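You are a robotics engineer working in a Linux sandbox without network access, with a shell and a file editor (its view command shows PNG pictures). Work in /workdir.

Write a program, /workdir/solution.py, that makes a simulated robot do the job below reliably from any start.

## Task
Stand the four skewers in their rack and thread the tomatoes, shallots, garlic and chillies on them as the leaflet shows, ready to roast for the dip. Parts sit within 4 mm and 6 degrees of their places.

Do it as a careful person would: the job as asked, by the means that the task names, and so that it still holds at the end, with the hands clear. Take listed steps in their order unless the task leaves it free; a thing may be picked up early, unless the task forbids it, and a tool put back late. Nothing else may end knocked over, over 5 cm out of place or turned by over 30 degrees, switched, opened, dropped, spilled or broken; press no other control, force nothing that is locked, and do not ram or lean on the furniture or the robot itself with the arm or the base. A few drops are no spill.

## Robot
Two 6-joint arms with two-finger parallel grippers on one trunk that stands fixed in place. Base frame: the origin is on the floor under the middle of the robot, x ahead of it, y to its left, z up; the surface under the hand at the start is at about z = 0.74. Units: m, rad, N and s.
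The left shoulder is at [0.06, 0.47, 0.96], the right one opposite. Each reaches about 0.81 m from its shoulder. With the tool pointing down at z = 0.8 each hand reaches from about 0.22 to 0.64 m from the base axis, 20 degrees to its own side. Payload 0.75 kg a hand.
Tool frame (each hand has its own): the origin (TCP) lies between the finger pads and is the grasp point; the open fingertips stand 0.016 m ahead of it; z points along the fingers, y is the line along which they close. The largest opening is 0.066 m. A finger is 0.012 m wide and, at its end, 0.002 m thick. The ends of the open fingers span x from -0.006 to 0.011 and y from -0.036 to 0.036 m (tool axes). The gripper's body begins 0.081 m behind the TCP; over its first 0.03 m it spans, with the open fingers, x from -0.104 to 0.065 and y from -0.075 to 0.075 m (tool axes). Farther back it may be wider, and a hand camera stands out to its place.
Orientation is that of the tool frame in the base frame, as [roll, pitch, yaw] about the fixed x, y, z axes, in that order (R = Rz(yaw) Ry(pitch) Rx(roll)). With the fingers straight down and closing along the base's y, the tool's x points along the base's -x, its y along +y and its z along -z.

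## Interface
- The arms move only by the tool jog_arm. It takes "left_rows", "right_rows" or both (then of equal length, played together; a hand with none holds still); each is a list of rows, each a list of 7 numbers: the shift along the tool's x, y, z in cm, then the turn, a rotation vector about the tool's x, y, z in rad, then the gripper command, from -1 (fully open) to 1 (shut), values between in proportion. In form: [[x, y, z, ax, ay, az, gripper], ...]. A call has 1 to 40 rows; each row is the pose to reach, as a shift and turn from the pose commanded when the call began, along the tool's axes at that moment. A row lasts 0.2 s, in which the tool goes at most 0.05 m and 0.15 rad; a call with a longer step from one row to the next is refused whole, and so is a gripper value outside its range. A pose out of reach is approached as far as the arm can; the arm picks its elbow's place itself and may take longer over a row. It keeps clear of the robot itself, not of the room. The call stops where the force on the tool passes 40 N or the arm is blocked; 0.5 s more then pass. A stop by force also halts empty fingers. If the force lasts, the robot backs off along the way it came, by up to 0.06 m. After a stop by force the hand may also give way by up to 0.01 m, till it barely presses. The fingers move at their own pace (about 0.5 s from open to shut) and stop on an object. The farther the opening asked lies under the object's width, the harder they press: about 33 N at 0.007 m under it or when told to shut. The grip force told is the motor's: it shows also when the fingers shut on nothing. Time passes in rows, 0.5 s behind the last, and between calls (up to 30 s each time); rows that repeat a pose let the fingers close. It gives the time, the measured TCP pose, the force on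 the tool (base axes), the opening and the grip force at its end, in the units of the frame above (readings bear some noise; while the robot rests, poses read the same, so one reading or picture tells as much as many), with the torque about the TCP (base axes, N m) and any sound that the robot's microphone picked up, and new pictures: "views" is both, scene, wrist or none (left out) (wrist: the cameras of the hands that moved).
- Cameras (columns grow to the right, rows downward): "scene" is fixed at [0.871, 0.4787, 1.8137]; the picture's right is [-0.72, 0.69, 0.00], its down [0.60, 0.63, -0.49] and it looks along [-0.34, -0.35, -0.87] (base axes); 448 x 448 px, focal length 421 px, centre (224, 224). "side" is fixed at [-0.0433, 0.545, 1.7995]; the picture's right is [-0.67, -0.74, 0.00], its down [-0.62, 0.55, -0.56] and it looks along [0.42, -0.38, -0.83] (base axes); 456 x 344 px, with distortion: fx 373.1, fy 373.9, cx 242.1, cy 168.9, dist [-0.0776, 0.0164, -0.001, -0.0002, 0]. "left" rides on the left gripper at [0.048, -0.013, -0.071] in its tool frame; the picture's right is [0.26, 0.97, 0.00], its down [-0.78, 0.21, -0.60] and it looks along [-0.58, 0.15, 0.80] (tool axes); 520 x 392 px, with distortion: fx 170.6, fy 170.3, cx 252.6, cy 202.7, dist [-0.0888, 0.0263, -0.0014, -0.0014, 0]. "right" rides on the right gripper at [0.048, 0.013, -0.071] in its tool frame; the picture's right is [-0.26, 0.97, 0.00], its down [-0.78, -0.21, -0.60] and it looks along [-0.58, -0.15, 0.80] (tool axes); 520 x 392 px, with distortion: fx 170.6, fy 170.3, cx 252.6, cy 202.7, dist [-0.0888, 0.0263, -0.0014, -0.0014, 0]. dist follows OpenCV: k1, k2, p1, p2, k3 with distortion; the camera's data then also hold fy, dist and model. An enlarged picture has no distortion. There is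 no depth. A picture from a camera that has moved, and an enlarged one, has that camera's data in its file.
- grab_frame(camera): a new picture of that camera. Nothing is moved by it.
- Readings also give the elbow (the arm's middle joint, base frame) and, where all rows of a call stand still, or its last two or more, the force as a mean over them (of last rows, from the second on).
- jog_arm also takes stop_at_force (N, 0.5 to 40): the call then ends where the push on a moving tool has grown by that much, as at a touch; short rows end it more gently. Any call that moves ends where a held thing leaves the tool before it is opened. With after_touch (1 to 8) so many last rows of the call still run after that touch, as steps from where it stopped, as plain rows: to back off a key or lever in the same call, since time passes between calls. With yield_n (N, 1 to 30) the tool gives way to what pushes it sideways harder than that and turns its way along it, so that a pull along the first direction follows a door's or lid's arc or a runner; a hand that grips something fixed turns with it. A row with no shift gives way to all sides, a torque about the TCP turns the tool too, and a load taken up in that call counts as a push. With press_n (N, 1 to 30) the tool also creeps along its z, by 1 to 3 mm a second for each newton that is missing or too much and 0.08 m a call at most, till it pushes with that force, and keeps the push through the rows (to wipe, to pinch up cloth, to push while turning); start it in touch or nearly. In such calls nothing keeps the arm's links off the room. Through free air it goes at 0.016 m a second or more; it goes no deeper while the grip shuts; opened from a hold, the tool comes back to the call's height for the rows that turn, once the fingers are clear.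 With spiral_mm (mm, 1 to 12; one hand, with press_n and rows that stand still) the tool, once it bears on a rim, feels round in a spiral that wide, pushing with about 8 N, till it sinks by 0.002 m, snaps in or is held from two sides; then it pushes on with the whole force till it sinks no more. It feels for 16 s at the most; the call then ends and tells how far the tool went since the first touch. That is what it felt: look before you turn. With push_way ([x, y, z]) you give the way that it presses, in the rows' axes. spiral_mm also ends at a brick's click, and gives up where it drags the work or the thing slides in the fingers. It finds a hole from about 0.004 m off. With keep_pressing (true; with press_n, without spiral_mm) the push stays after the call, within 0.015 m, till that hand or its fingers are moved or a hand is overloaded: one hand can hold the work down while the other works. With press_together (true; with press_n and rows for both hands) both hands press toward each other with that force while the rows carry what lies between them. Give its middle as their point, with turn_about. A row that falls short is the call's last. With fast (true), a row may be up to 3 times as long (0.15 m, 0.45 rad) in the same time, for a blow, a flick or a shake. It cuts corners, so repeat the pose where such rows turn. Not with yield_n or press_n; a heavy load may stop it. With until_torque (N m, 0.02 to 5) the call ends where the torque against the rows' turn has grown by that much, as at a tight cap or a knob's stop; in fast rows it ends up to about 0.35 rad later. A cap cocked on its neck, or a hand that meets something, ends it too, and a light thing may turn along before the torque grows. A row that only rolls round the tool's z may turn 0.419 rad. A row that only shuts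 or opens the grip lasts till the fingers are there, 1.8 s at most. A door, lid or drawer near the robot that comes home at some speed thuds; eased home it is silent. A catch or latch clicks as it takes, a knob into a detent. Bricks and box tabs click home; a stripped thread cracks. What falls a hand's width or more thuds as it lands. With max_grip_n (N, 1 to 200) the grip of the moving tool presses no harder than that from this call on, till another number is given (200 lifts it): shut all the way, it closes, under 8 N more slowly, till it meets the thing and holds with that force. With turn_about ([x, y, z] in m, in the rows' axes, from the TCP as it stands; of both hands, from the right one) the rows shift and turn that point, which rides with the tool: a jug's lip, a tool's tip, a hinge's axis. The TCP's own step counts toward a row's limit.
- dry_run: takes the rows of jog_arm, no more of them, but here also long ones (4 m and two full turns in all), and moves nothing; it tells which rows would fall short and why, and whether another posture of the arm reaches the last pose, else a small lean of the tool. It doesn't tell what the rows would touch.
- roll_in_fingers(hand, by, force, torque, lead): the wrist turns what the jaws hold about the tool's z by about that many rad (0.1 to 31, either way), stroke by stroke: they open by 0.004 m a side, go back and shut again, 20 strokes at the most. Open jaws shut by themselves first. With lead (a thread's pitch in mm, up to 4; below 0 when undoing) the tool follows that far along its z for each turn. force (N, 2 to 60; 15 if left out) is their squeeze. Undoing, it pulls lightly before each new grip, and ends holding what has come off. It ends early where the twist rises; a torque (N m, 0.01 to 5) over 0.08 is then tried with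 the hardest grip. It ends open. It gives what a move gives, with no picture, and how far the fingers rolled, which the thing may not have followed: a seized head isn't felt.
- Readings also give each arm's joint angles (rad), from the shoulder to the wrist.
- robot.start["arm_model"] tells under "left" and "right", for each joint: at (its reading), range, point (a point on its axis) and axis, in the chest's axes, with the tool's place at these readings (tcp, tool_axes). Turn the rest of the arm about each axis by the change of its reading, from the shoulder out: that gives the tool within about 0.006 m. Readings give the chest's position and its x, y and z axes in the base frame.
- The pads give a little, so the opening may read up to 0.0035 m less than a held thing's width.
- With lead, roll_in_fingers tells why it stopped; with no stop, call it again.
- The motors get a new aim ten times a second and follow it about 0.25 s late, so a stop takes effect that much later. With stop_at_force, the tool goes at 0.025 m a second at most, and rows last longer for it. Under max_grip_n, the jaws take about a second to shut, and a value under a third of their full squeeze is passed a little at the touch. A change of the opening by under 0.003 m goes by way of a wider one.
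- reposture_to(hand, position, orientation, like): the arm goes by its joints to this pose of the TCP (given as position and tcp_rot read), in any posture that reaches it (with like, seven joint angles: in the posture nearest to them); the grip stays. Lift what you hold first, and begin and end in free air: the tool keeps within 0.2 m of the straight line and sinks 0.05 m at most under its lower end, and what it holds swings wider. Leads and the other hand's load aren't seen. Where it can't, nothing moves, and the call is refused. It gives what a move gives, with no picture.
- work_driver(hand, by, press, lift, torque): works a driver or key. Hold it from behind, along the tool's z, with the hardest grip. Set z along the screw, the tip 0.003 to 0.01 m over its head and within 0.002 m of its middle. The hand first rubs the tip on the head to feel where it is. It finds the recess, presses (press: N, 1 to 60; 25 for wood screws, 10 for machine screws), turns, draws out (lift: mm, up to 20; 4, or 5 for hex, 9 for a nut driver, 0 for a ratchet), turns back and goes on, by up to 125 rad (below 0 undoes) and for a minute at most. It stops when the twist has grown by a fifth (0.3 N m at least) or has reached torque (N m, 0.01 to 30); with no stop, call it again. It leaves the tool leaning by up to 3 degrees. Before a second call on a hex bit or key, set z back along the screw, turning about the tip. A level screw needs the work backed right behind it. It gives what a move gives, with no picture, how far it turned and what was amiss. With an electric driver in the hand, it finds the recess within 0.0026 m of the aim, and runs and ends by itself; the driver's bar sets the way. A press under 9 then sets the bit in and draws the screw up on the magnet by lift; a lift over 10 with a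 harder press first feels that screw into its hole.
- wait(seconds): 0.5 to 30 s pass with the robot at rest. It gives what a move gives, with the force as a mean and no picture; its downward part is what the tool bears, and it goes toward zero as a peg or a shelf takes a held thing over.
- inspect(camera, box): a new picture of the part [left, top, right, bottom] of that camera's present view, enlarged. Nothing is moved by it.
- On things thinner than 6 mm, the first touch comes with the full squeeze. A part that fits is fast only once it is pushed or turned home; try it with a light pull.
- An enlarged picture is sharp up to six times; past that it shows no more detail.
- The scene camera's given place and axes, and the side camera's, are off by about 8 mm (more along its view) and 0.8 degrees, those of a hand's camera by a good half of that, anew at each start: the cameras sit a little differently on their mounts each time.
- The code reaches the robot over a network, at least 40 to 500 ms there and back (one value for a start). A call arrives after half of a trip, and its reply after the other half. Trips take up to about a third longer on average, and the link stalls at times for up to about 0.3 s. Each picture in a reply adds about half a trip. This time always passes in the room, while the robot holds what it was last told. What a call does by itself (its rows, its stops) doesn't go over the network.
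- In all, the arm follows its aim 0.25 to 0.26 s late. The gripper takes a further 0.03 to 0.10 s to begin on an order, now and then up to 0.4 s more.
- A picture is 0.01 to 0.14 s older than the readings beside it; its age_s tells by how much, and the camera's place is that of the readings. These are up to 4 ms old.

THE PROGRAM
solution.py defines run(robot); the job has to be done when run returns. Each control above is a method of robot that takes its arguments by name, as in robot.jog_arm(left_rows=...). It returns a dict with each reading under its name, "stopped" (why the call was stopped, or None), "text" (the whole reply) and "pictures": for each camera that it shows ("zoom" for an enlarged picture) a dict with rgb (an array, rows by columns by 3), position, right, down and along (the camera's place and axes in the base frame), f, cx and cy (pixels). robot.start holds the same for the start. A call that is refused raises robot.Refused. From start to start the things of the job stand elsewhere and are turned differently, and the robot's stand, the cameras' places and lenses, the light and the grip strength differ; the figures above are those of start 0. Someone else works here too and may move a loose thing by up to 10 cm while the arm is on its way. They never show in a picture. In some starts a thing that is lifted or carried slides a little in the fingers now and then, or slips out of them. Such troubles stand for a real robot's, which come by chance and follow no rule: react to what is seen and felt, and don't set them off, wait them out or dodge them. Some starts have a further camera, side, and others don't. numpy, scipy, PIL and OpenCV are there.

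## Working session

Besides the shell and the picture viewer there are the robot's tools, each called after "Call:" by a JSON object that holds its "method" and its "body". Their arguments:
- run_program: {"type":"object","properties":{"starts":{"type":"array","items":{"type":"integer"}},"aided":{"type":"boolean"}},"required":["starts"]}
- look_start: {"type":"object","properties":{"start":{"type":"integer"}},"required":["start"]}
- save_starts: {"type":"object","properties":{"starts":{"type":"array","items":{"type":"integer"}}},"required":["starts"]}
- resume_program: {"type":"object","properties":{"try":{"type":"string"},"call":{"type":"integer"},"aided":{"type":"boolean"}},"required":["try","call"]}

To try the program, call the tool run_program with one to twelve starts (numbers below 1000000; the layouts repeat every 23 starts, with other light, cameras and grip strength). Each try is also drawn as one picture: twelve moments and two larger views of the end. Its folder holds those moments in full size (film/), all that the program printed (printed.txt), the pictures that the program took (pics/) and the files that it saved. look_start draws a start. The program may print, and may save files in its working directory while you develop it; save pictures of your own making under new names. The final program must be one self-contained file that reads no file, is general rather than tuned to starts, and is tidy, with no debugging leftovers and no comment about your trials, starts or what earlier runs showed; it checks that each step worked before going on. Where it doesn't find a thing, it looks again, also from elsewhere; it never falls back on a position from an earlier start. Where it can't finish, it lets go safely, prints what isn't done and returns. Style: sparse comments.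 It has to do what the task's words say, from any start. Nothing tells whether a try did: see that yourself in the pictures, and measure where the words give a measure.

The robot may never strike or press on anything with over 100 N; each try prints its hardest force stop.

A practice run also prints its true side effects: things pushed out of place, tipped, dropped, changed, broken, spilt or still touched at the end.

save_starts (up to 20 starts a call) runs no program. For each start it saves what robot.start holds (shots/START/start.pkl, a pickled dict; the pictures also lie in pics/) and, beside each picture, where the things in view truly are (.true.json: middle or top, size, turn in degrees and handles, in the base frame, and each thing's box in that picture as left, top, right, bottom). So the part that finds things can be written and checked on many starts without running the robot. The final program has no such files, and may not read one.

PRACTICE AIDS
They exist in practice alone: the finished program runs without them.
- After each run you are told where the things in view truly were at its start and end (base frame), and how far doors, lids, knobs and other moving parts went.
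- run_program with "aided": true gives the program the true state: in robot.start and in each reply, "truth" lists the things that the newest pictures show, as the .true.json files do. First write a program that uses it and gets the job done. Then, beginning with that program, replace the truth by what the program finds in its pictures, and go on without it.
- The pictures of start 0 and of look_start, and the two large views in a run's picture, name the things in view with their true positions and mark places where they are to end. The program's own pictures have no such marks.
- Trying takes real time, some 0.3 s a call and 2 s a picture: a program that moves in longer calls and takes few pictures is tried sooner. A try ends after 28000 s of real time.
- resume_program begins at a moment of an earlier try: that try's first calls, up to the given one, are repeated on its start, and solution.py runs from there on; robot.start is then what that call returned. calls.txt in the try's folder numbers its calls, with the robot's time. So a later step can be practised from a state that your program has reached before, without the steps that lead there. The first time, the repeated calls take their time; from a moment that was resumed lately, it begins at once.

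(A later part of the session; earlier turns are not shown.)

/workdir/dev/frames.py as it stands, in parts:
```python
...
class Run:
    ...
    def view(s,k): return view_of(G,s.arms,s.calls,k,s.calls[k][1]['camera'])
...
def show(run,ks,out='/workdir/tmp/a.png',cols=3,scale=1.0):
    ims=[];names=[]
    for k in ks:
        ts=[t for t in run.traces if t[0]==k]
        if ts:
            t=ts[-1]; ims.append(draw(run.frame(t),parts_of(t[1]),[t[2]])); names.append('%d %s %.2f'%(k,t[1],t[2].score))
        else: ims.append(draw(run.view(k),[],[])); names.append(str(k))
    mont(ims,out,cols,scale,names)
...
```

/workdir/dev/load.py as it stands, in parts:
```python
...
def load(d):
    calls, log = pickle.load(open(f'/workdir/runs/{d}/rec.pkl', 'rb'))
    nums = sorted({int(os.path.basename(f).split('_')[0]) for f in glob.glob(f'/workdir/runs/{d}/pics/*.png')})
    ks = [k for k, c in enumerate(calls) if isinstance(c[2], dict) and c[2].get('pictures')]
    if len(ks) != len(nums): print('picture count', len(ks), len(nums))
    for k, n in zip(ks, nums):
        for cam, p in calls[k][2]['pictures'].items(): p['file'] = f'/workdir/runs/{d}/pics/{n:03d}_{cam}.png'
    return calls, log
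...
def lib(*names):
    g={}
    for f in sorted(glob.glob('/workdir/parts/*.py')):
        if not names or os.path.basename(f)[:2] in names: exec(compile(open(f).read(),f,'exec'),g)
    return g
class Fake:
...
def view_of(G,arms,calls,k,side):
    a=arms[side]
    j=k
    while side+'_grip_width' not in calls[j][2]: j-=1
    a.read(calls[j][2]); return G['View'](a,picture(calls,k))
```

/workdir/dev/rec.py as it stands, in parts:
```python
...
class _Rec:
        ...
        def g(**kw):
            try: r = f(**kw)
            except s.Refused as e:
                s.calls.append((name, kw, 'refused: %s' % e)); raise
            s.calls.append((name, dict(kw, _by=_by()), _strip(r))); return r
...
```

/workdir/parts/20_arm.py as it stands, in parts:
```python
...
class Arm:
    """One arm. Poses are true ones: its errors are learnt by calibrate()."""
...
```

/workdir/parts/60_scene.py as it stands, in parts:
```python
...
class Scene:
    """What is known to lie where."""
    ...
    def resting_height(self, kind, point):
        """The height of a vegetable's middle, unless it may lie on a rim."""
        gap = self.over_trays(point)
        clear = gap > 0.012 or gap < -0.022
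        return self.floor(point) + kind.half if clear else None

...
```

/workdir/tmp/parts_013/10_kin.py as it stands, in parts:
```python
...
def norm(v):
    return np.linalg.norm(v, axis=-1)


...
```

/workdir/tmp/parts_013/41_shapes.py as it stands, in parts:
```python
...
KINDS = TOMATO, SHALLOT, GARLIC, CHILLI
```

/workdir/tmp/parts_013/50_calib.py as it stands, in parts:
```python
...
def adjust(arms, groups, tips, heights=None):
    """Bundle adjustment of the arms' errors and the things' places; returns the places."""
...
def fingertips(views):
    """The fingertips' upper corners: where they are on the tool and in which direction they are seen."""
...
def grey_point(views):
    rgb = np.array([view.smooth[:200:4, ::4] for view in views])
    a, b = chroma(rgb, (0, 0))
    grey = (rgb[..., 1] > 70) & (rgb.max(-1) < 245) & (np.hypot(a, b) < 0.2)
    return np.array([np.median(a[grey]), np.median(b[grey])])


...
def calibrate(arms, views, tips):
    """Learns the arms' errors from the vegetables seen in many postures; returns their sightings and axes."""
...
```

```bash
            self.spot(views + [self.close_up(arm, thing)], thing)
        if norm(""","""            self.spot(views, thing)
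            if norm(thing.point - planned.point) > 0.006 or turn_between(thing.pose.axes, planned.axes) > rad(10):
                return False
        self.travel(arm, lifted(carry(thing.pose, grip), lift), opening + 0.02)
        if thing.socket is not None:
            self.spot_rack([arm.look()])
        self.spot(views + [self.close_up(arm, thing)], thing)
        if norm(""")
EOF
python tmp/edit1.py; python - <<'EOF'
s=open('/workdir/dev/rec.py').read()
s=s.replace("def _strip(r):","""def audit(thing):
    truth = next((c[2]['truth'] for c in _REC[0].calls[::-1] if isinstance(c[2], dict) and c[2].get('truth')), [])
    c = thing.point + (0.081 * thing.pose.axes[:, 2] if thing.kind is SKEWER else 0)
    ts = [t for t in truth if thing.kind.name in t['name'] and 'rack' not in t['name'] and norm(np.array(t['centre']) - c) < 0.03]
    if ts:
        t = min(ts, key=lambda t: norm(np.array(t['centre']) - c))
        TEXT[-1] += ' | vs true %s yaw %.0f tilt %.0f/%d' % (np.round((c - t['centre']) * 1000).astype(int), np.degrees(wrap(yaw_of(thing.pose.axes) - rad(t['yaw']), thing.kind.period or 1e-9)), np.degrees(np.arccos(min(thing.pose.axes[2, 2], 1))), t['tilt'])
def _strip(r):""")
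s=s.replace("'%.2f/%d' % (result.score, result.count),","'%.2f/%d' % (result.score, result.count), '(%s)' % ' '.join('%.1f' % v for v in result.scores[:3]),")
open('/workdir/dev/rec.py','w').write(s)
EOF
dev/build.sh; cat tmp/cache.py | head -30; cat tmp/t10.py | head -30
```

```text
1965 solution.py
import sys,os,pickle; sys.path.insert(0,'tmp'); sys.path.insert(0,'dev'); sys.path.insert(0,'tools')
from load import *; from mont import mont
G=lib(); globals().update(G)
def cached(s):
    calls,log=load(f'011_start{s}'); rb=Fake(calls); arms={h:Arm(rb,h) for h in('left','right')}; T=rb.start['truth']
    f=f'tmp/cal_{s}.pkl'
    views={}
    for h,a in arms.items():
        views[a]=[view_of(G,arms,calls,l[2],h) for l in log if l[1]=='survey' and l[0]==h]; a.white=grey_point(views[a])
    if not os.path.exists(f):
        tips={a:fingertips([view_of(G,arms,calls,l[2],h) for l in log if l[1]=='fing' and l[0]==h]) for h,a in arms.items()}
        things,gaps=calibrate(list(arms.values()),views,tips)
        pickle.dump(({h:a.errors for h,a in arms.items()},[(k.name,p,ax) for k,p,ax in things]),open(f,'wb'))
    E,th=pickle.load(open(f,'rb'))
    for h,a in arms.items():
        a.errors=E[h]
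        for v in views[a]: v.place()
    return calls,log,arms,T,[v for a in arms.values() for v in views[a]],[([k for k in KINDS if k.name==n][0],p,ax) for n,p,ax in th]
STARTS=(0,2,3,5,8,12,14,18)
import sys,time; sys.path.insert(0,'tmp'); from cache import *
from numpy import degrees as deg
G['note']=lambda *a:None
for s in STARTS:
    calls,log,arms,T,views,things=cached(s); A=list(arms.values()); sc=Scene(views)
    sc.things+=[Thing(k,p,rot(2,yaw_of(ax))) for k,p,ax in things]
    t0=time.time(); print(s,'rack',np.round(sc.rack.point[:2],2),round(deg(sc.rack.yaw)),end=' ')
    for n in range(8):
        d=choose_drag(sc,A)
        if not d: break
        if d.blocking:
            t=d.blocking[0]; arm,g,op,direct,c=choose_grip(sc,A,t,None,d.way); arm.load=t; arm.hold=invert(pick_from(grips_of(t.kind).pose,g)); arm.width=grips_of(t.kind).width[g]
            st=choose_stop(sc,A,arm,None,d.way); t.pose=Pose(st.point,rot(2,st.yaw)); print('clr',t.kind.name,end=' ')
        else: sc.rack=d.way[-1]; print('drag',d.arm.side[0],np.round(d.grip.point[0],2),round(deg(np.arccos(-d.grip.axes[2,2]))),'->',np.round(sc.rack.point[:2],2),round(deg(sc.rack.yaw)),'%.1f'%d.cost,end=' ')
    print('eff %.1f'%rack_efforts(A,sc.rack.point[None],np.array([sc.rack.yaw]))[0],'%.0fs'%(time.time()-t0)); out=[]
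    so=sc.sockets(); order=np.argsort(-norm(so-A[1].base)); sk=[t for t in sc.things if t.kind is SKEWER]; sk.sort(key=lambda t:-t.point[1])
    for i,t in zip(order,sk):
        arm,g,op,direct,c=choose_grip(sc,A,t,Goal(so[i],0,HOVER,None)); t.socket=i; t.pose=Pose(so[i],np.eye(3)); out.append('%s%d:%.0f'%(arm.side[0],round(deg(TILT[g])),c))
    z=so[0,2]+SKEWER.guard
    for kind in KINDS:
        out.append('| '+kind.name[0])
        for i,t in zip(order,[t for t in sc.things if t.kind is kind]):
            skw=sc.stack(i)[0]; goal=Goal(so[i]*[1,1,0]+(z+kind.half)*UP,sc.rack.yaw+rad(70),so[0,2]+SKEWER.length+0.012-z,skw)
            for n in range(3):
                try: arm,g,op,direct,c=choose_grip(sc,A,t,goal)
                except Trouble as e: out.append('FAIL%s'%np.round(t.point,2)); break
                out.append('%s%d:%.0f%s'%(arm.side[0],round(deg(TILT[g])),c,'' if direct else '>'))
                if direct: break
                arm.load=t; arm.hold=invert(pick_from(grips_of(t.kind).pose,g)); arm.width=grips_of(t.kind).width[g]
                st=choose_stop(sc,A,arm,goal); t.pose=Pose(st.point,rot(2,st.yaw))
```

```bash
cd /workdir; cat > dev/survey.py <<'EOF'
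"""Offline re-run of the survey of recorded runs."""
import sys,time; sys.path.insert(0,'/workdir/dev')
from load import *
G=lib(); G['note']=lambda *a:None; G['LOG']=[]; globals().update({k:v for k,v in G.items() if not k.startswith('__')})
def survey(d):
    calls,log=load(d); rb=Fake(calls); arms={h:Arm(rb,h) for h in('left','right')}; A=list(arms.values())
    views={};tips={}
    for h,a in arms.items():
        if d.startswith('011'):
            ks=[l[2] for l in log if l[1]=='survey' and l[0]==h]; cs=[l[2] for l in log if l[1]=='fing' and l[0]==h]
        else:
            ks=[k for k,c in enumerate(calls) if c[0]=='grab_frame' and c[1]['camera']==h][:12]; cs=[k for k,c in enumerate(calls) if c[0]=='inspect' and c[1]['camera']==h][:4]
        views[a]=[view_of(G,arms,calls,k,h) for k in ks]; a.white=grey_point(views[a]); tips[a]=fingertips([view_of(G,arms,calls,k,h) for k in cs])
    groups,axes=calibrate(A,views,tips); places=adjust(A,groups,tips); sc=Scene(sum(views.values(),[]))
    kinds=[g[0].kind for g in groups]; places=adjust(A,groups,tips,[sc.resting_height(k,p) for k,p in zip(kinds,places)])
    return calls,A,views,sc,groups,kinds,places,axes
if __name__=='__main__':
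  for d in sys.argv[1:]:
    t0=time.time(); calls,A,views,sc,groups,kinds,places,axes=survey(d)
    both=sum(len({s.view.arm for s in g})==2 for g in groups)
    T=calls[0][2].get('truth',[]); e=[]
    for k,p in zip(kinds,places):
        ts=[np.array(t['centre']) for t in T if k.name in t['name'] and norm(np.array(t['centre'])-p)<0.03]
        if ts: e.append(p-ts[0])
    e=np.array(e)*1000
    print(d,[kinds.count(k) for k in KINDS],'rays',sum(map(len,groups)),'both',both,'off',e.mean(0).round(1) if len(e) else '','sd',e.std(0).round(1) if len(e) else '','%.0fs'%(time.time()-t0))
EOF
(python dev/survey.py 013_start0 013_start3 013_start14 011_start2 > tmp/o1.txt 2>&1 &  python dev/survey.py 011_start5 011_start8 011_start12 011_start18 > tmp/o2.txt 2>&1; wait); cat tmp/o1.txt tmp/o2.txt
```

```text
013_start0 [4, 4, 4, 4] rays 117 both 13 off [ 0.3 -0.2  0.4] sd [0.7 0.3 0.4] 43s
013_start3 [4, 4, 4, 4] rays 133 both 13 off [ 9.6 -3.1  0.3] sd [2.  0.8 0.6] 20s
013_start14 [4, 4, 4, 4] rays 113 both 11 off [4.9 2.9 0.6] sd [1.8 1.2 0.3] 31s
011_start2 [4, 4, 4, 4] rays 118 both 10 off [-3.2  6.1  0.4] sd [2.2 2.3 0.5] 16s
011_start5 [4, 4, 4, 4] rays 116 both 13 off [ 2.9 -0.3  0.6] sd [0.6 0.8 0.4] 43s
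011_start8 [4, 4, 4, 4] rays 108 both 14 off [ 2.  -1.8  0.4] sd [0.8 1.  0.6] 21s
011_start12 [4, 4, 4, 4] rays 130 both 13 off [-5.6 -1.5  0.7] sd [0.6 0.6 0.5] 21s
011_start18 [4, 4, 4, 4] rays 99 both 11 off [ 0.7 -1.7  0.4] sd [1.2 0.9 0.4] 22s
```

Call:
{"method": "run_program", "body": {"starts": [0,3,14,5], "aided": true}}

```text
start 0: the program ran to its end; ended at 452 s after 205 calls; force stops 0; side effects: sk skewer3 is still touched; sk skewer3 does not stay where it was left; picture: runs/014_start0/film.png
truly, at the start (base frame, m): skewer rack middle [0.518, 0.068, 0.756], turned 1.0 degrees; skewer middle [0.528, -0.174, 0.826], turned -93.0 degrees; skewer middle [0.526, -0.234, 0.826], turned -93.0 degrees; skewer middle [0.523, -0.294, 0.826], turned -93.0 degrees; skewer middle [0.52, -0.354, 0.826], turned -93.0 degrees; small tomato middle [0.356, 0.547, 0.756], turned 93.0 degrees; small tomato middle [0.615, 0.573, 0.756], turned -161.0 degrees; small tomato middle [0.583, 0.329, 0.761], turned 130.0 degrees; small tomato middle [0.472, 0.278, 0.761], turned -63.0 degrees; shallot middle [0.32, 0.465, 0.758], turned -168.0 degrees; shallot middle [0.337, 0.128, 0.753], turned 10.0 degrees; shallot middle [0.461, 0.433, 0.758], turned 179.0 degrees; shallot middle [0.308, 0.185, 0.753], turned -10.0 degrees; garlic clove middle [0.317, -0.044, 0.748], turned -136.0 degrees; garlic clove middle [0.669, 0.266, 0.748], turned -86.0 degrees; garlic clove middle [0.676, 0.403, 0.748], turned -43.0 degrees
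truly, at the end (base frame, m): skewer rack middle [0.408, 0.07, 0.756], turned 8.0 degrees; skewer middle [0.527, -0.174, 0.826], turned -93.0 degrees; skewer middle [0.524, -0.234, 0.826], turned -93.0 degrees; skewer middle [0.52, -0.294, 0.826], turned -93.0 degrees; skewer middle [0.504, 0.074, 0.958], turned -86.0 degrees; small tomato middle [0.356, 0.547, 0.756], turned 93.0 degrees; small tomato middle [0.615, 0.573, 0.756], turned -161.0 degrees; small tomato middle [0.583, 0.329, 0.761], turned 130.0 degrees; small tomato middle [0.472, 0.278, 0.761], turned -63.0 degrees; shallot middle [0.32, 0.465, 0.758], turned -168.0 degrees; shallot middle [0.337, 0.128, 0.753], turned 10.0 degrees; shallot middle [0.461, 0.433, 0.758], turned 179.0 degrees; shallot middle [0.308, 0.185, 0.753], turned -10.0 degrees; garlic clove middle [0.317, -0.044, 0.748], turned -136.0 degrees; garlic clove middle [0.669, 0.266, 0.748], turned -86.0 degrees; garlic clove middle [0.676, 0.403, 0.748], turned -43.0 degrees
    ~~~~~~~~~~~~~~~~~^^^^^^^^^^^^^^^^^^^^^^^^^^^^^^^^
  File "solution.py", line 1710, in stand_skewer
    self.spot_rack(views)
    ~~~~~~~~~~~~~~^^^^^^^
  File "solution.py", line 1514, in spot_rack
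    raise Trouble('the rack is not where it was')
<run_path>.Trouble: the rack is not where it was

start 3: the program ran to its end; ended at 525 s after 230 calls; force stops 0; side effects: sk skewer3 is still touched; picture: runs/014_start3/film.png
truly, at the start (base frame, m): skewer rack middle [0.507, 0.032, 0.756], turned -90.0 degrees; skewer middle [0.519, -0.221, 0.826], turned -93.0 degrees; skewer middle [0.516, -0.281, 0.826], turned -93.0 degrees; skewer middle [0.513, -0.341, 0.826], turned -93.0 degrees; skewer middle [0.51, -0.401, 0.826], turned -93.0 degrees; small tomato middle [0.587, 0.385, 0.761], turned -38.0 degrees; small tomato middle [0.335, 0.344, 0.761], turned 33.0 degrees; small tomato middle [0.55, 0.262, 0.762], turned 116.0 degrees; small tomato middle [0.52, 0.52, 0.758], turned 45.0 degrees; shallot middle [0.429, 0.182, 0.753], turned -94.0 degrees; shallot middle [0.364, 0.185, 0.753], turned 5.0 degrees; shallot middle [0.721, 0.298, 0.753], turned 121.0 degrees; shallot middle [0.613, 0.068, 0.753], turned 122.0 degrees; garlic clove middle [0.332, 0.417, 0.753], turned 147.0 degrees; garlic clove middle [0.659, 0.455, 0.748], turned 177.0 degrees; garlic clove middle [0.416, 0.562, 0.748], turned 82.0 degrees
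truly, at the end (base frame, m): skewer rack middle [0.398, 0.05, 0.756], turned -132.0 degrees; skewer middle [0.519, -0.221, 0.826], turned -93.0 degrees; skewer middle [0.515, -0.281, 0.826], turned -93.0 degrees; skewer middle [0.512, -0.341, 0.826], turned -93.0 degrees; skewer middle [0.458, 0.112, 0.954], turned -58.0 degrees; small tomato middle [0.587, 0.385, 0.761], turned -38.0 degrees; small tomato middle [0.335, 0.344, 0.761], turned 33.0 degrees; small tomato middle [0.55, 0.262, 0.762], turned 116.0 degrees; small tomato middle [0.52, 0.52, 0.758], turned 45.0 degrees; shallot middle [0.429, 0.182, 0.753], turned -94.0 degrees; shallot middle [0.364, 0.185, 0.753], turned 5.0 degrees; shallot middle [0.721, 0.298, 0.753], turned 121.0 degrees; shallot middle [0.613, 0.068, 0.753], turned 122.0 degrees; garlic clove middle [0.332, 0.417, 0.753], turned 147.0 degrees; garlic clove middle [0.659, 0.455, 0.748], turned 177.0 degrees; garlic clove middle [0.416, 0.562, 0.748], turned 82.0 degrees
    ~~~~~~~~~~~~~~~~~^^^^^^^^^^^^^^^^^^^^^^^^^^^^^^^^
  File "solution.py", line 1710, in stand_skewer
    self.spot_rack(views)
    ~~~~~~~~~~~~~~^^^^^^^
  File "solution.py", line 1514, in spot_rack
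    raise Trouble('the rack is not where it was')
<run_path>.Trouble: the rack is not where it was

start 14: the program ran to its end; ended at 487 s after 201 calls; force stops 0; side effects: sk skewer3 is still touched; picture: runs/014_start14/film.png
truly, at the start (base frame, m): skewer rack middle [0.462, -0.003, 0.756], turned -89.0 degrees; skewer middle [0.521, -0.247, 0.826], turned -89.0 degrees; skewer middle [0.523, -0.307, 0.826], turned -89.0 degrees; skewer middle [0.524, -0.367, 0.826], turned -89.0 degrees; skewer middle [0.525, -0.427, 0.826], turned -89.0 degrees; small tomato middle [0.378, 0.538, 0.756], turned -26.0 degrees; small tomato middle [0.73, 0.364, 0.756], turned -137.0 degrees; small tomato middle [0.34, 0.381, 0.761], turned 3.0 degrees; small tomato middle [0.41, 0.213, 0.761], turned 23.0 degrees; shallot middle [0.563, 0.504, 0.753], turned 91.0 degrees; shallot middle [0.347, 0.299, 0.758], turned 95.0 degrees; shallot middle [0.631, 0.027, 0.753], turned 80.0 degrees; shallot middle [0.564, 0.004, 0.753], turned 149.0 degrees; garlic clove middle [0.362, 0.116, 0.748], turned 175.0 degrees; garlic clove middle [0.491, 0.509, 0.748], turned 140.0 degrees; garlic clove middle [0.483, 0.172, 0.748], turned -5.0 degrees
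truly, at the end (base frame, m): skewer rack middle [0.402, -0.018, 0.756], turned -105.0 degrees; skewer middle [0.52, -0.247, 0.826], turned -89.0 degrees; skewer middle [0.522, -0.307, 0.826], turned -89.0 degrees; skewer middle [0.523, -0.367, 0.826], turned -89.0 degrees; skewer middle [0.418, 0.067, 0.953], turned -48.0 degrees; small tomato middle [0.378, 0.538, 0.756], turned -26.0 degrees; small tomato middle [0.73, 0.364, 0.756], turned -137.0 degrees; small tomato middle [0.34, 0.381, 0.761], turned 3.0 degrees; small tomato middle [0.41, 0.213, 0.761], turned 23.0 degrees; shallot middle [0.563, 0.504, 0.753], turned 91.0 degrees; shallot middle [0.347, 0.299, 0.758], turned 95.0 degrees; shallot middle [0.631, 0.027, 0.753], turned 80.0 degrees; shallot middle [0.564, 0.004, 0.753], turned 149.0 degrees; garlic clove middle [0.362, 0.116, 0.748], turned 175.0 degrees; garlic clove middle [0.491, 0.509, 0.748], turned 140.0 degrees; garlic clove middle [0.483, 0.172, 0.748], turned -5.0 degrees
    ~~~~~~~~~~~~~~~~~^^^^^^^^^^^^^^^^^^^^^^^^^^^^^^^^
  File "solution.py", line 1710, in stand_skewer
    self.spot_rack(views)
    ~~~~~~~~~~~~~~^^^^^^^
  File "solution.py", line 1514, in spot_rack
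    raise Trouble('the rack is not where it was')
<run_path>.Trouble: the rack is not where it was

start 5: the program ran to its end; ended at 895 s after 428 calls; force stops 0; side effects: sk skewer3 is still touched; sk skewer3 does not stay where it was left; picture: runs/014_start5/film.png
truly, at the start (base frame, m): skewer rack middle [0.561, 0.021, 0.756], turned 9.0 degrees; skewer middle [0.572, -0.119, 0.826], turned -87.0 degrees; skewer middle [0.576, -0.179, 0.826], turned -87.0 degrees; skewer middle [0.579, -0.239, 0.826], turned -87.0 degrees; skewer middle [0.582, -0.298, 0.826], turned -87.0 degrees; small tomato middle [0.361, 0.248, 0.756], turned -7.0 degrees; small tomato middle [0.583, 0.581, 0.756], turned 70.0 degrees; small tomato middle [0.756, 0.346, 0.756], turned -88.0 degrees; small tomato middle [0.369, 0.575, 0.756], turned -114.0 degrees; shallot middle [0.524, 0.183, 0.753], turned -162.0 degrees; shallot middle [0.364, 0.179, 0.753], turned 171.0 degrees; shallot middle [0.667, 0.153, 0.753], turned -114.0 degrees; shallot middle [0.659, 0.331, 0.758], turned -3.0 degrees; garlic clove middle [0.468, 0.335, 0.753], turned 78.0 degrees; garlic clove middle [0.424, 0.179, 0.748], turned -140.0 degrees; garlic clove middle [0.444, 0.414, 0.753], turned 78.0 degrees
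truly, at the end (base frame, m): skewer rack middle [0.458, 0.043, 0.756], turned 23.0 degrees; skewer middle [0.572, -0.119, 0.826], turned -87.0 degrees; skewer middle [0.575, -0.179, 0.826], turned -87.0 degrees; skewer middle [0.579, -0.239, 0.826], turned -87.0 degrees; skewer middle [0.515, 0.063, 0.956], turned -79.0 degrees; small tomato middle [0.361, 0.248, 0.756], turned -7.0 degrees; small tomato middle [0.583, 0.581, 0.756], turned 70.0 degrees; small tomato middle [0.756, 0.346, 0.756], turned -88.0 degrees; small tomato middle [0.369, 0.575, 0.756], turned -114.0 degrees; shallot middle [0.524, 0.183, 0.753], turned -162.0 degrees; shallot middle [0.364, 0.179, 0.753], turned 171.0 degrees; shallot middle [0.667, 0.153, 0.753], turned -114.0 degrees; shallot middle [0.659, 0.331, 0.758], turned -3.0 degrees; garlic clove middle [0.468, 0.335, 0.753], turned 78.0 degrees; garlic clove middle [0.424, 0.179, 0.748], turned -140.0 degrees; garlic clove middle [0.444, 0.414, 0.753], turned 78.0 degrees
    ~~~~~~~~~~~~~~~~~^^^^^^^^^^^^^^^^^^^^^^^^^^^^^^^^
  File "solution.py", line 1710, in stand_skewer
    self.spot_rack(views)
    ~~~~~~~~~~~~~~^^^^^^^
  File "solution.py", line 1514, in spot_rack
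    raise Trouble('the rack is not where it was')
<run_path>.Trouble: the rack is not where it was
```

```bash
cd /workdir; cut -c1-170 runs/014_start0/log.txt | head -24; echo; cut -c1-170 runs/014_start5/log.txt | head -50
```

```text
60 survey [4, 4, 4, 4] [2, 2]
60   drag cost 6.3
60 rack [0.518 0.0682 0.74] -178.6 [0.412 0.0512 0.74] -171.4 0
63     ~rack 0.59/190 (1.0 0.0 0.0) [-0.5 0.0 1.3] [0.1 0 0.2]
68   rack grip left [0.106 -0.00295 0.032] 28.4
70   drawn [-4.4 -0.6 0.8]
76     ~rack 0.38/543 (0.8 0.2 0.2) [-1.3 -0.1 -0.4] [0 0 0]
76   drag cost 5.9
76 rack [0.437 0.0421 0.74] -177.6 [0.422 0.067 0.74] -169.4 0
78     ~rack 0.18/149 (0.9 0.2 0.2) [-0.5 0 0.8] [0 0 -0.3]
83   rack grip left [-0.0365 -0.000535 0.0324] 0
83 TROUBLE the fingers missed the rack
89     ~rack 0.85/597 (1.0 0.8 0.8) [-0.4 -0.2 -0.1] [0.1 -0.2 0]
89   drag cost 4.8
89 rack [0.408 0.0407 0.74] -177.7 [0.409 0.066 0.74] -169.9 0
91     ~rack 0.75/170 (1.0 1.0 0.8) [-0.6 -0.1 1.5] [0.1 0 0]
95   rack grip left [-0.038 0.000521 0.032] 28.7
97   drawn [-1.1 2.1 0.5]
103     ~rack 0.87/559 (1.0 0.7 1.0) [-0.3 -0.2 0] [0.1 -0.1 0]
103   drag cost 1.8
103 skewer [0.519 -0.356 0.745] 0 right [30.0 42.0] True 1.1 99.2
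106     ~spot skewer 0.81/146 (0.5 1.0 0.9) [1.5 1.9 0.7] [0.1 -0.4 0] | vs true [0 0 1] yaw 0 tilt 0/0
110   shut 0.0509 2.6 4.0 [-0.978 -0.781 0.0257]
112     ~load skewer 0.77/73 (0.8 0.7) [0.9 -0.5 -0.7] [0.3 0.4 -0.3] | vs true [-1 -1  0] yaw 0 tilt 0/0

60 survey [4, 4, 4, 4] [2, 2]
60   drag cost 12.6
60 rack [0.563 0.0207 0.74] -171.0 [0.461 0.042 0.74] -156.2 1
60 chilli [0.359 -0.0232 0.747] None left [0 0] False 4.4 45.2
63     ~spot chilli 0.92/88 (1.0 1.0 0.5) [-0.6 1.4 -0.1] [0 0.2 -0.4]
65     ~spot chilli 0.46/176 (0.5 0.5 0.2) [0 0 0] [0 0 0]
65 TROUBLE a chilli is not where it was
69 found chilli [0.384 0.0685 0.75]
69   drag cost 12.6
69 rack [0.563 0.0207 0.74] -171.0 [0.461 0.042 0.74] -156.2 1
69 chilli [0.384 0.0685 0.75] None left [0 0] False 4.4 109.2
72     ~spot chilli 0.94/88 (1.0 1.0 0.6) [-0.5 0.2 -2.8] [-0.2 0.3 -62.6]
72   drag cost 12.6
72 rack [0.563 0.0207 0.74] -171.0 [0.461 0.042 0.74] -156.2 1
72 chilli [0.384 0.0687 0.748] None left [0 0] False 4.4 120.3
74     ~spot chilli 0.92/91 (1.0 1.0 0.5) [0.8 0.6 -0.4] [0 -0.2 -0.1]
76     ~spot chilli 0.82/179 (0.8 1.0 0.5) [-0.2 -0.3 -1.2] [0.1 -0.7 0.5]
81   shut 0.524 15.4 15.8 [-0.0666 0.61 0.422]
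83     ~load chilli 0.88/69 (1.0 1.0 0.5) [0.1 0.4 -0.8] [0.7 -1.1 0.5]
85     ~load chilli 0.91/67 (1.0 1.0 0.6) [0.1 0 0] [0.2 0.9 -0.1]
89   drag cost 11.1
89 rack [0.563 0.0207 0.74] -171.0 [0.461 0.042 0.74] -156.2 0
91     ~rack 0.75/139 (0.3 0.8 0.7) [-0.8 -0.4 -0.2] [0 0 -0.2]
91 TROUBLE the rack is not where it was
97     ~rack 0.89/543 (1.0 0.8 0.8) [-0.3 -0.2 -0.8] [0.1 -0.1 0]
97   drag cost 10.8
97 rack [0.563 0.0196 0.74] -171.1 [0.461 0.041 0.74] -156.4 0
99     ~rack 0.71/128 (0.5 0.8 0.8) [-0.4 -0.1 -0.3] [0 0 0]
99 TROUBLE the rack is not where it was
105     ~rack 0.90/539 (1.0 0.7 1.0) [-0.3 -0.2 -0.8] [0.1 -0.1 0]
105   drag cost 10.8
105 rack [0.563 0.0196 0.74] -171.1 [0.461 0.0409 0.74] -156.4 0
107     ~rack 0.73/125 (0.7 0.8 0.8) [-0.2 -0.2 -0.3] [0 0 0.1]
112   rack grip left [-0.0339 -0.00185 0.0323] 29.2
114   drawn [-2.3 2.6 -0.7]
120     ~rack 0.91/494 (1.0 0.5 1.0) [-0.4 -0.3 -1.0] [0.1 -0.1 0]
120   drag cost 4.8
120 skewer [0.585 -0.299 0.745] 0 right [0.0 50.0] True 1.4 93.0
123     ~spot skewer 0.90/143 (0.6 1.0 1.0) [-4.3 -1.9 -0.9] [0.1 0.6 0] | vs true [ 0 -3 -1] yaw -0 tilt 1/0
127   shut 0.126 2.6 4.0 [1.3 -0.1 0.4]
129     ~load skewer 0.80/76 (0.9 0.6) [0.9 -0.1 0.7] [0.1 0.3 -0.1] | vs true [ 1 -3 -2] yaw -0 tilt 1/0
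131     ~rack 0.00/0 (0.0 0.0 0.0) [0 0 0] [0 0 0]
131 TROUBLE the rack is not where it was
136 TROUBLE the rack was not found
187   slot [0.489 0.7]
187   slot [0.325 0.616]
187   slot [0.3 1.0]
187   slot [0.00978 0.124]
187 stock [4, 4, 4, 4, 4]
189     ~rack 0.00/0 (0.0 0.0 0.0) [0 0 0] [0 0 0]
```

```bash
cd /workdir; python - <<'EOF'
import sys; sys.path.insert(0,'dev')
from frames import *
r=Run('014_start5'); show(r,[91,131,187-55],'tmp/a.png',3,0.9)
r=Run('014_start0'); show(r,[63,76,78],'tmp/b.png',3,0.9)
a,b=cv2.imread('tmp/a.png'),cv2.imread('tmp/b.png'); cv2.imwrite('tmp/a.png',np.vstack([a,b]))
EOF
```

```text
Traceback (most recent call last):
  File "<stdin>", line 3, in <module>
  File "/workdir/dev/frames.py", line 36, in show
    else: ims.append(draw(run.view(k),[],[])); names.append(str(k))
                          ~~~~~~~~^^^
  File "/workdir/dev/frames.py", line 15, in view
    def view(s,k): return view_of(G,s.arms,s.calls,k,s.calls[k][1]['camera'])
                                                     ~~~~~~~~~~~~~^^^^^^^^^^
KeyError: 'camera'
```

```bash
cd /workdir; python - <<'EOF'
import sys; sys.path.insert(0,'dev')
from frames import *
r=Run('014_start5'); show(r,[91,131,134],'tmp/a.png',3,0.9)
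r=Run('014_start0'); show(r,[63,76,78],'tmp/b.png',3,0.9)
a,b=cv2.imread('tmp/a.png'),cv2.imread('tmp/b.png'); cv2.imwrite('tmp/a.png',np.vstack([a,b]))
for k in range(60,90):
    c=r.calls[k]
    t=[(t['centre'][:2],t['yaw']) for t in c[2].get('truth',[]) if 'rack' in t['name']]
    if k==60 or t!=last: print(k,c[0],c[1]['_by'][1:4],t,c[2].get('left_position'))
    last=t
EOF
```

```text
60 grab_frame ['tour', 'survey', 'run'] [([0.518, 0.068], 1.0)] None
69 jog_arm ['follow', 'draw_rack', 'place_rack'] [([0.423, 0.047], 3.0)] [0.3174, 0.0415, 0.7732]
70 jog_arm ['follow', 'draw_rack', 'place_rack'] [([0.408, 0.041], 2.0)] [0.3024, 0.0366, 0.7732]
```

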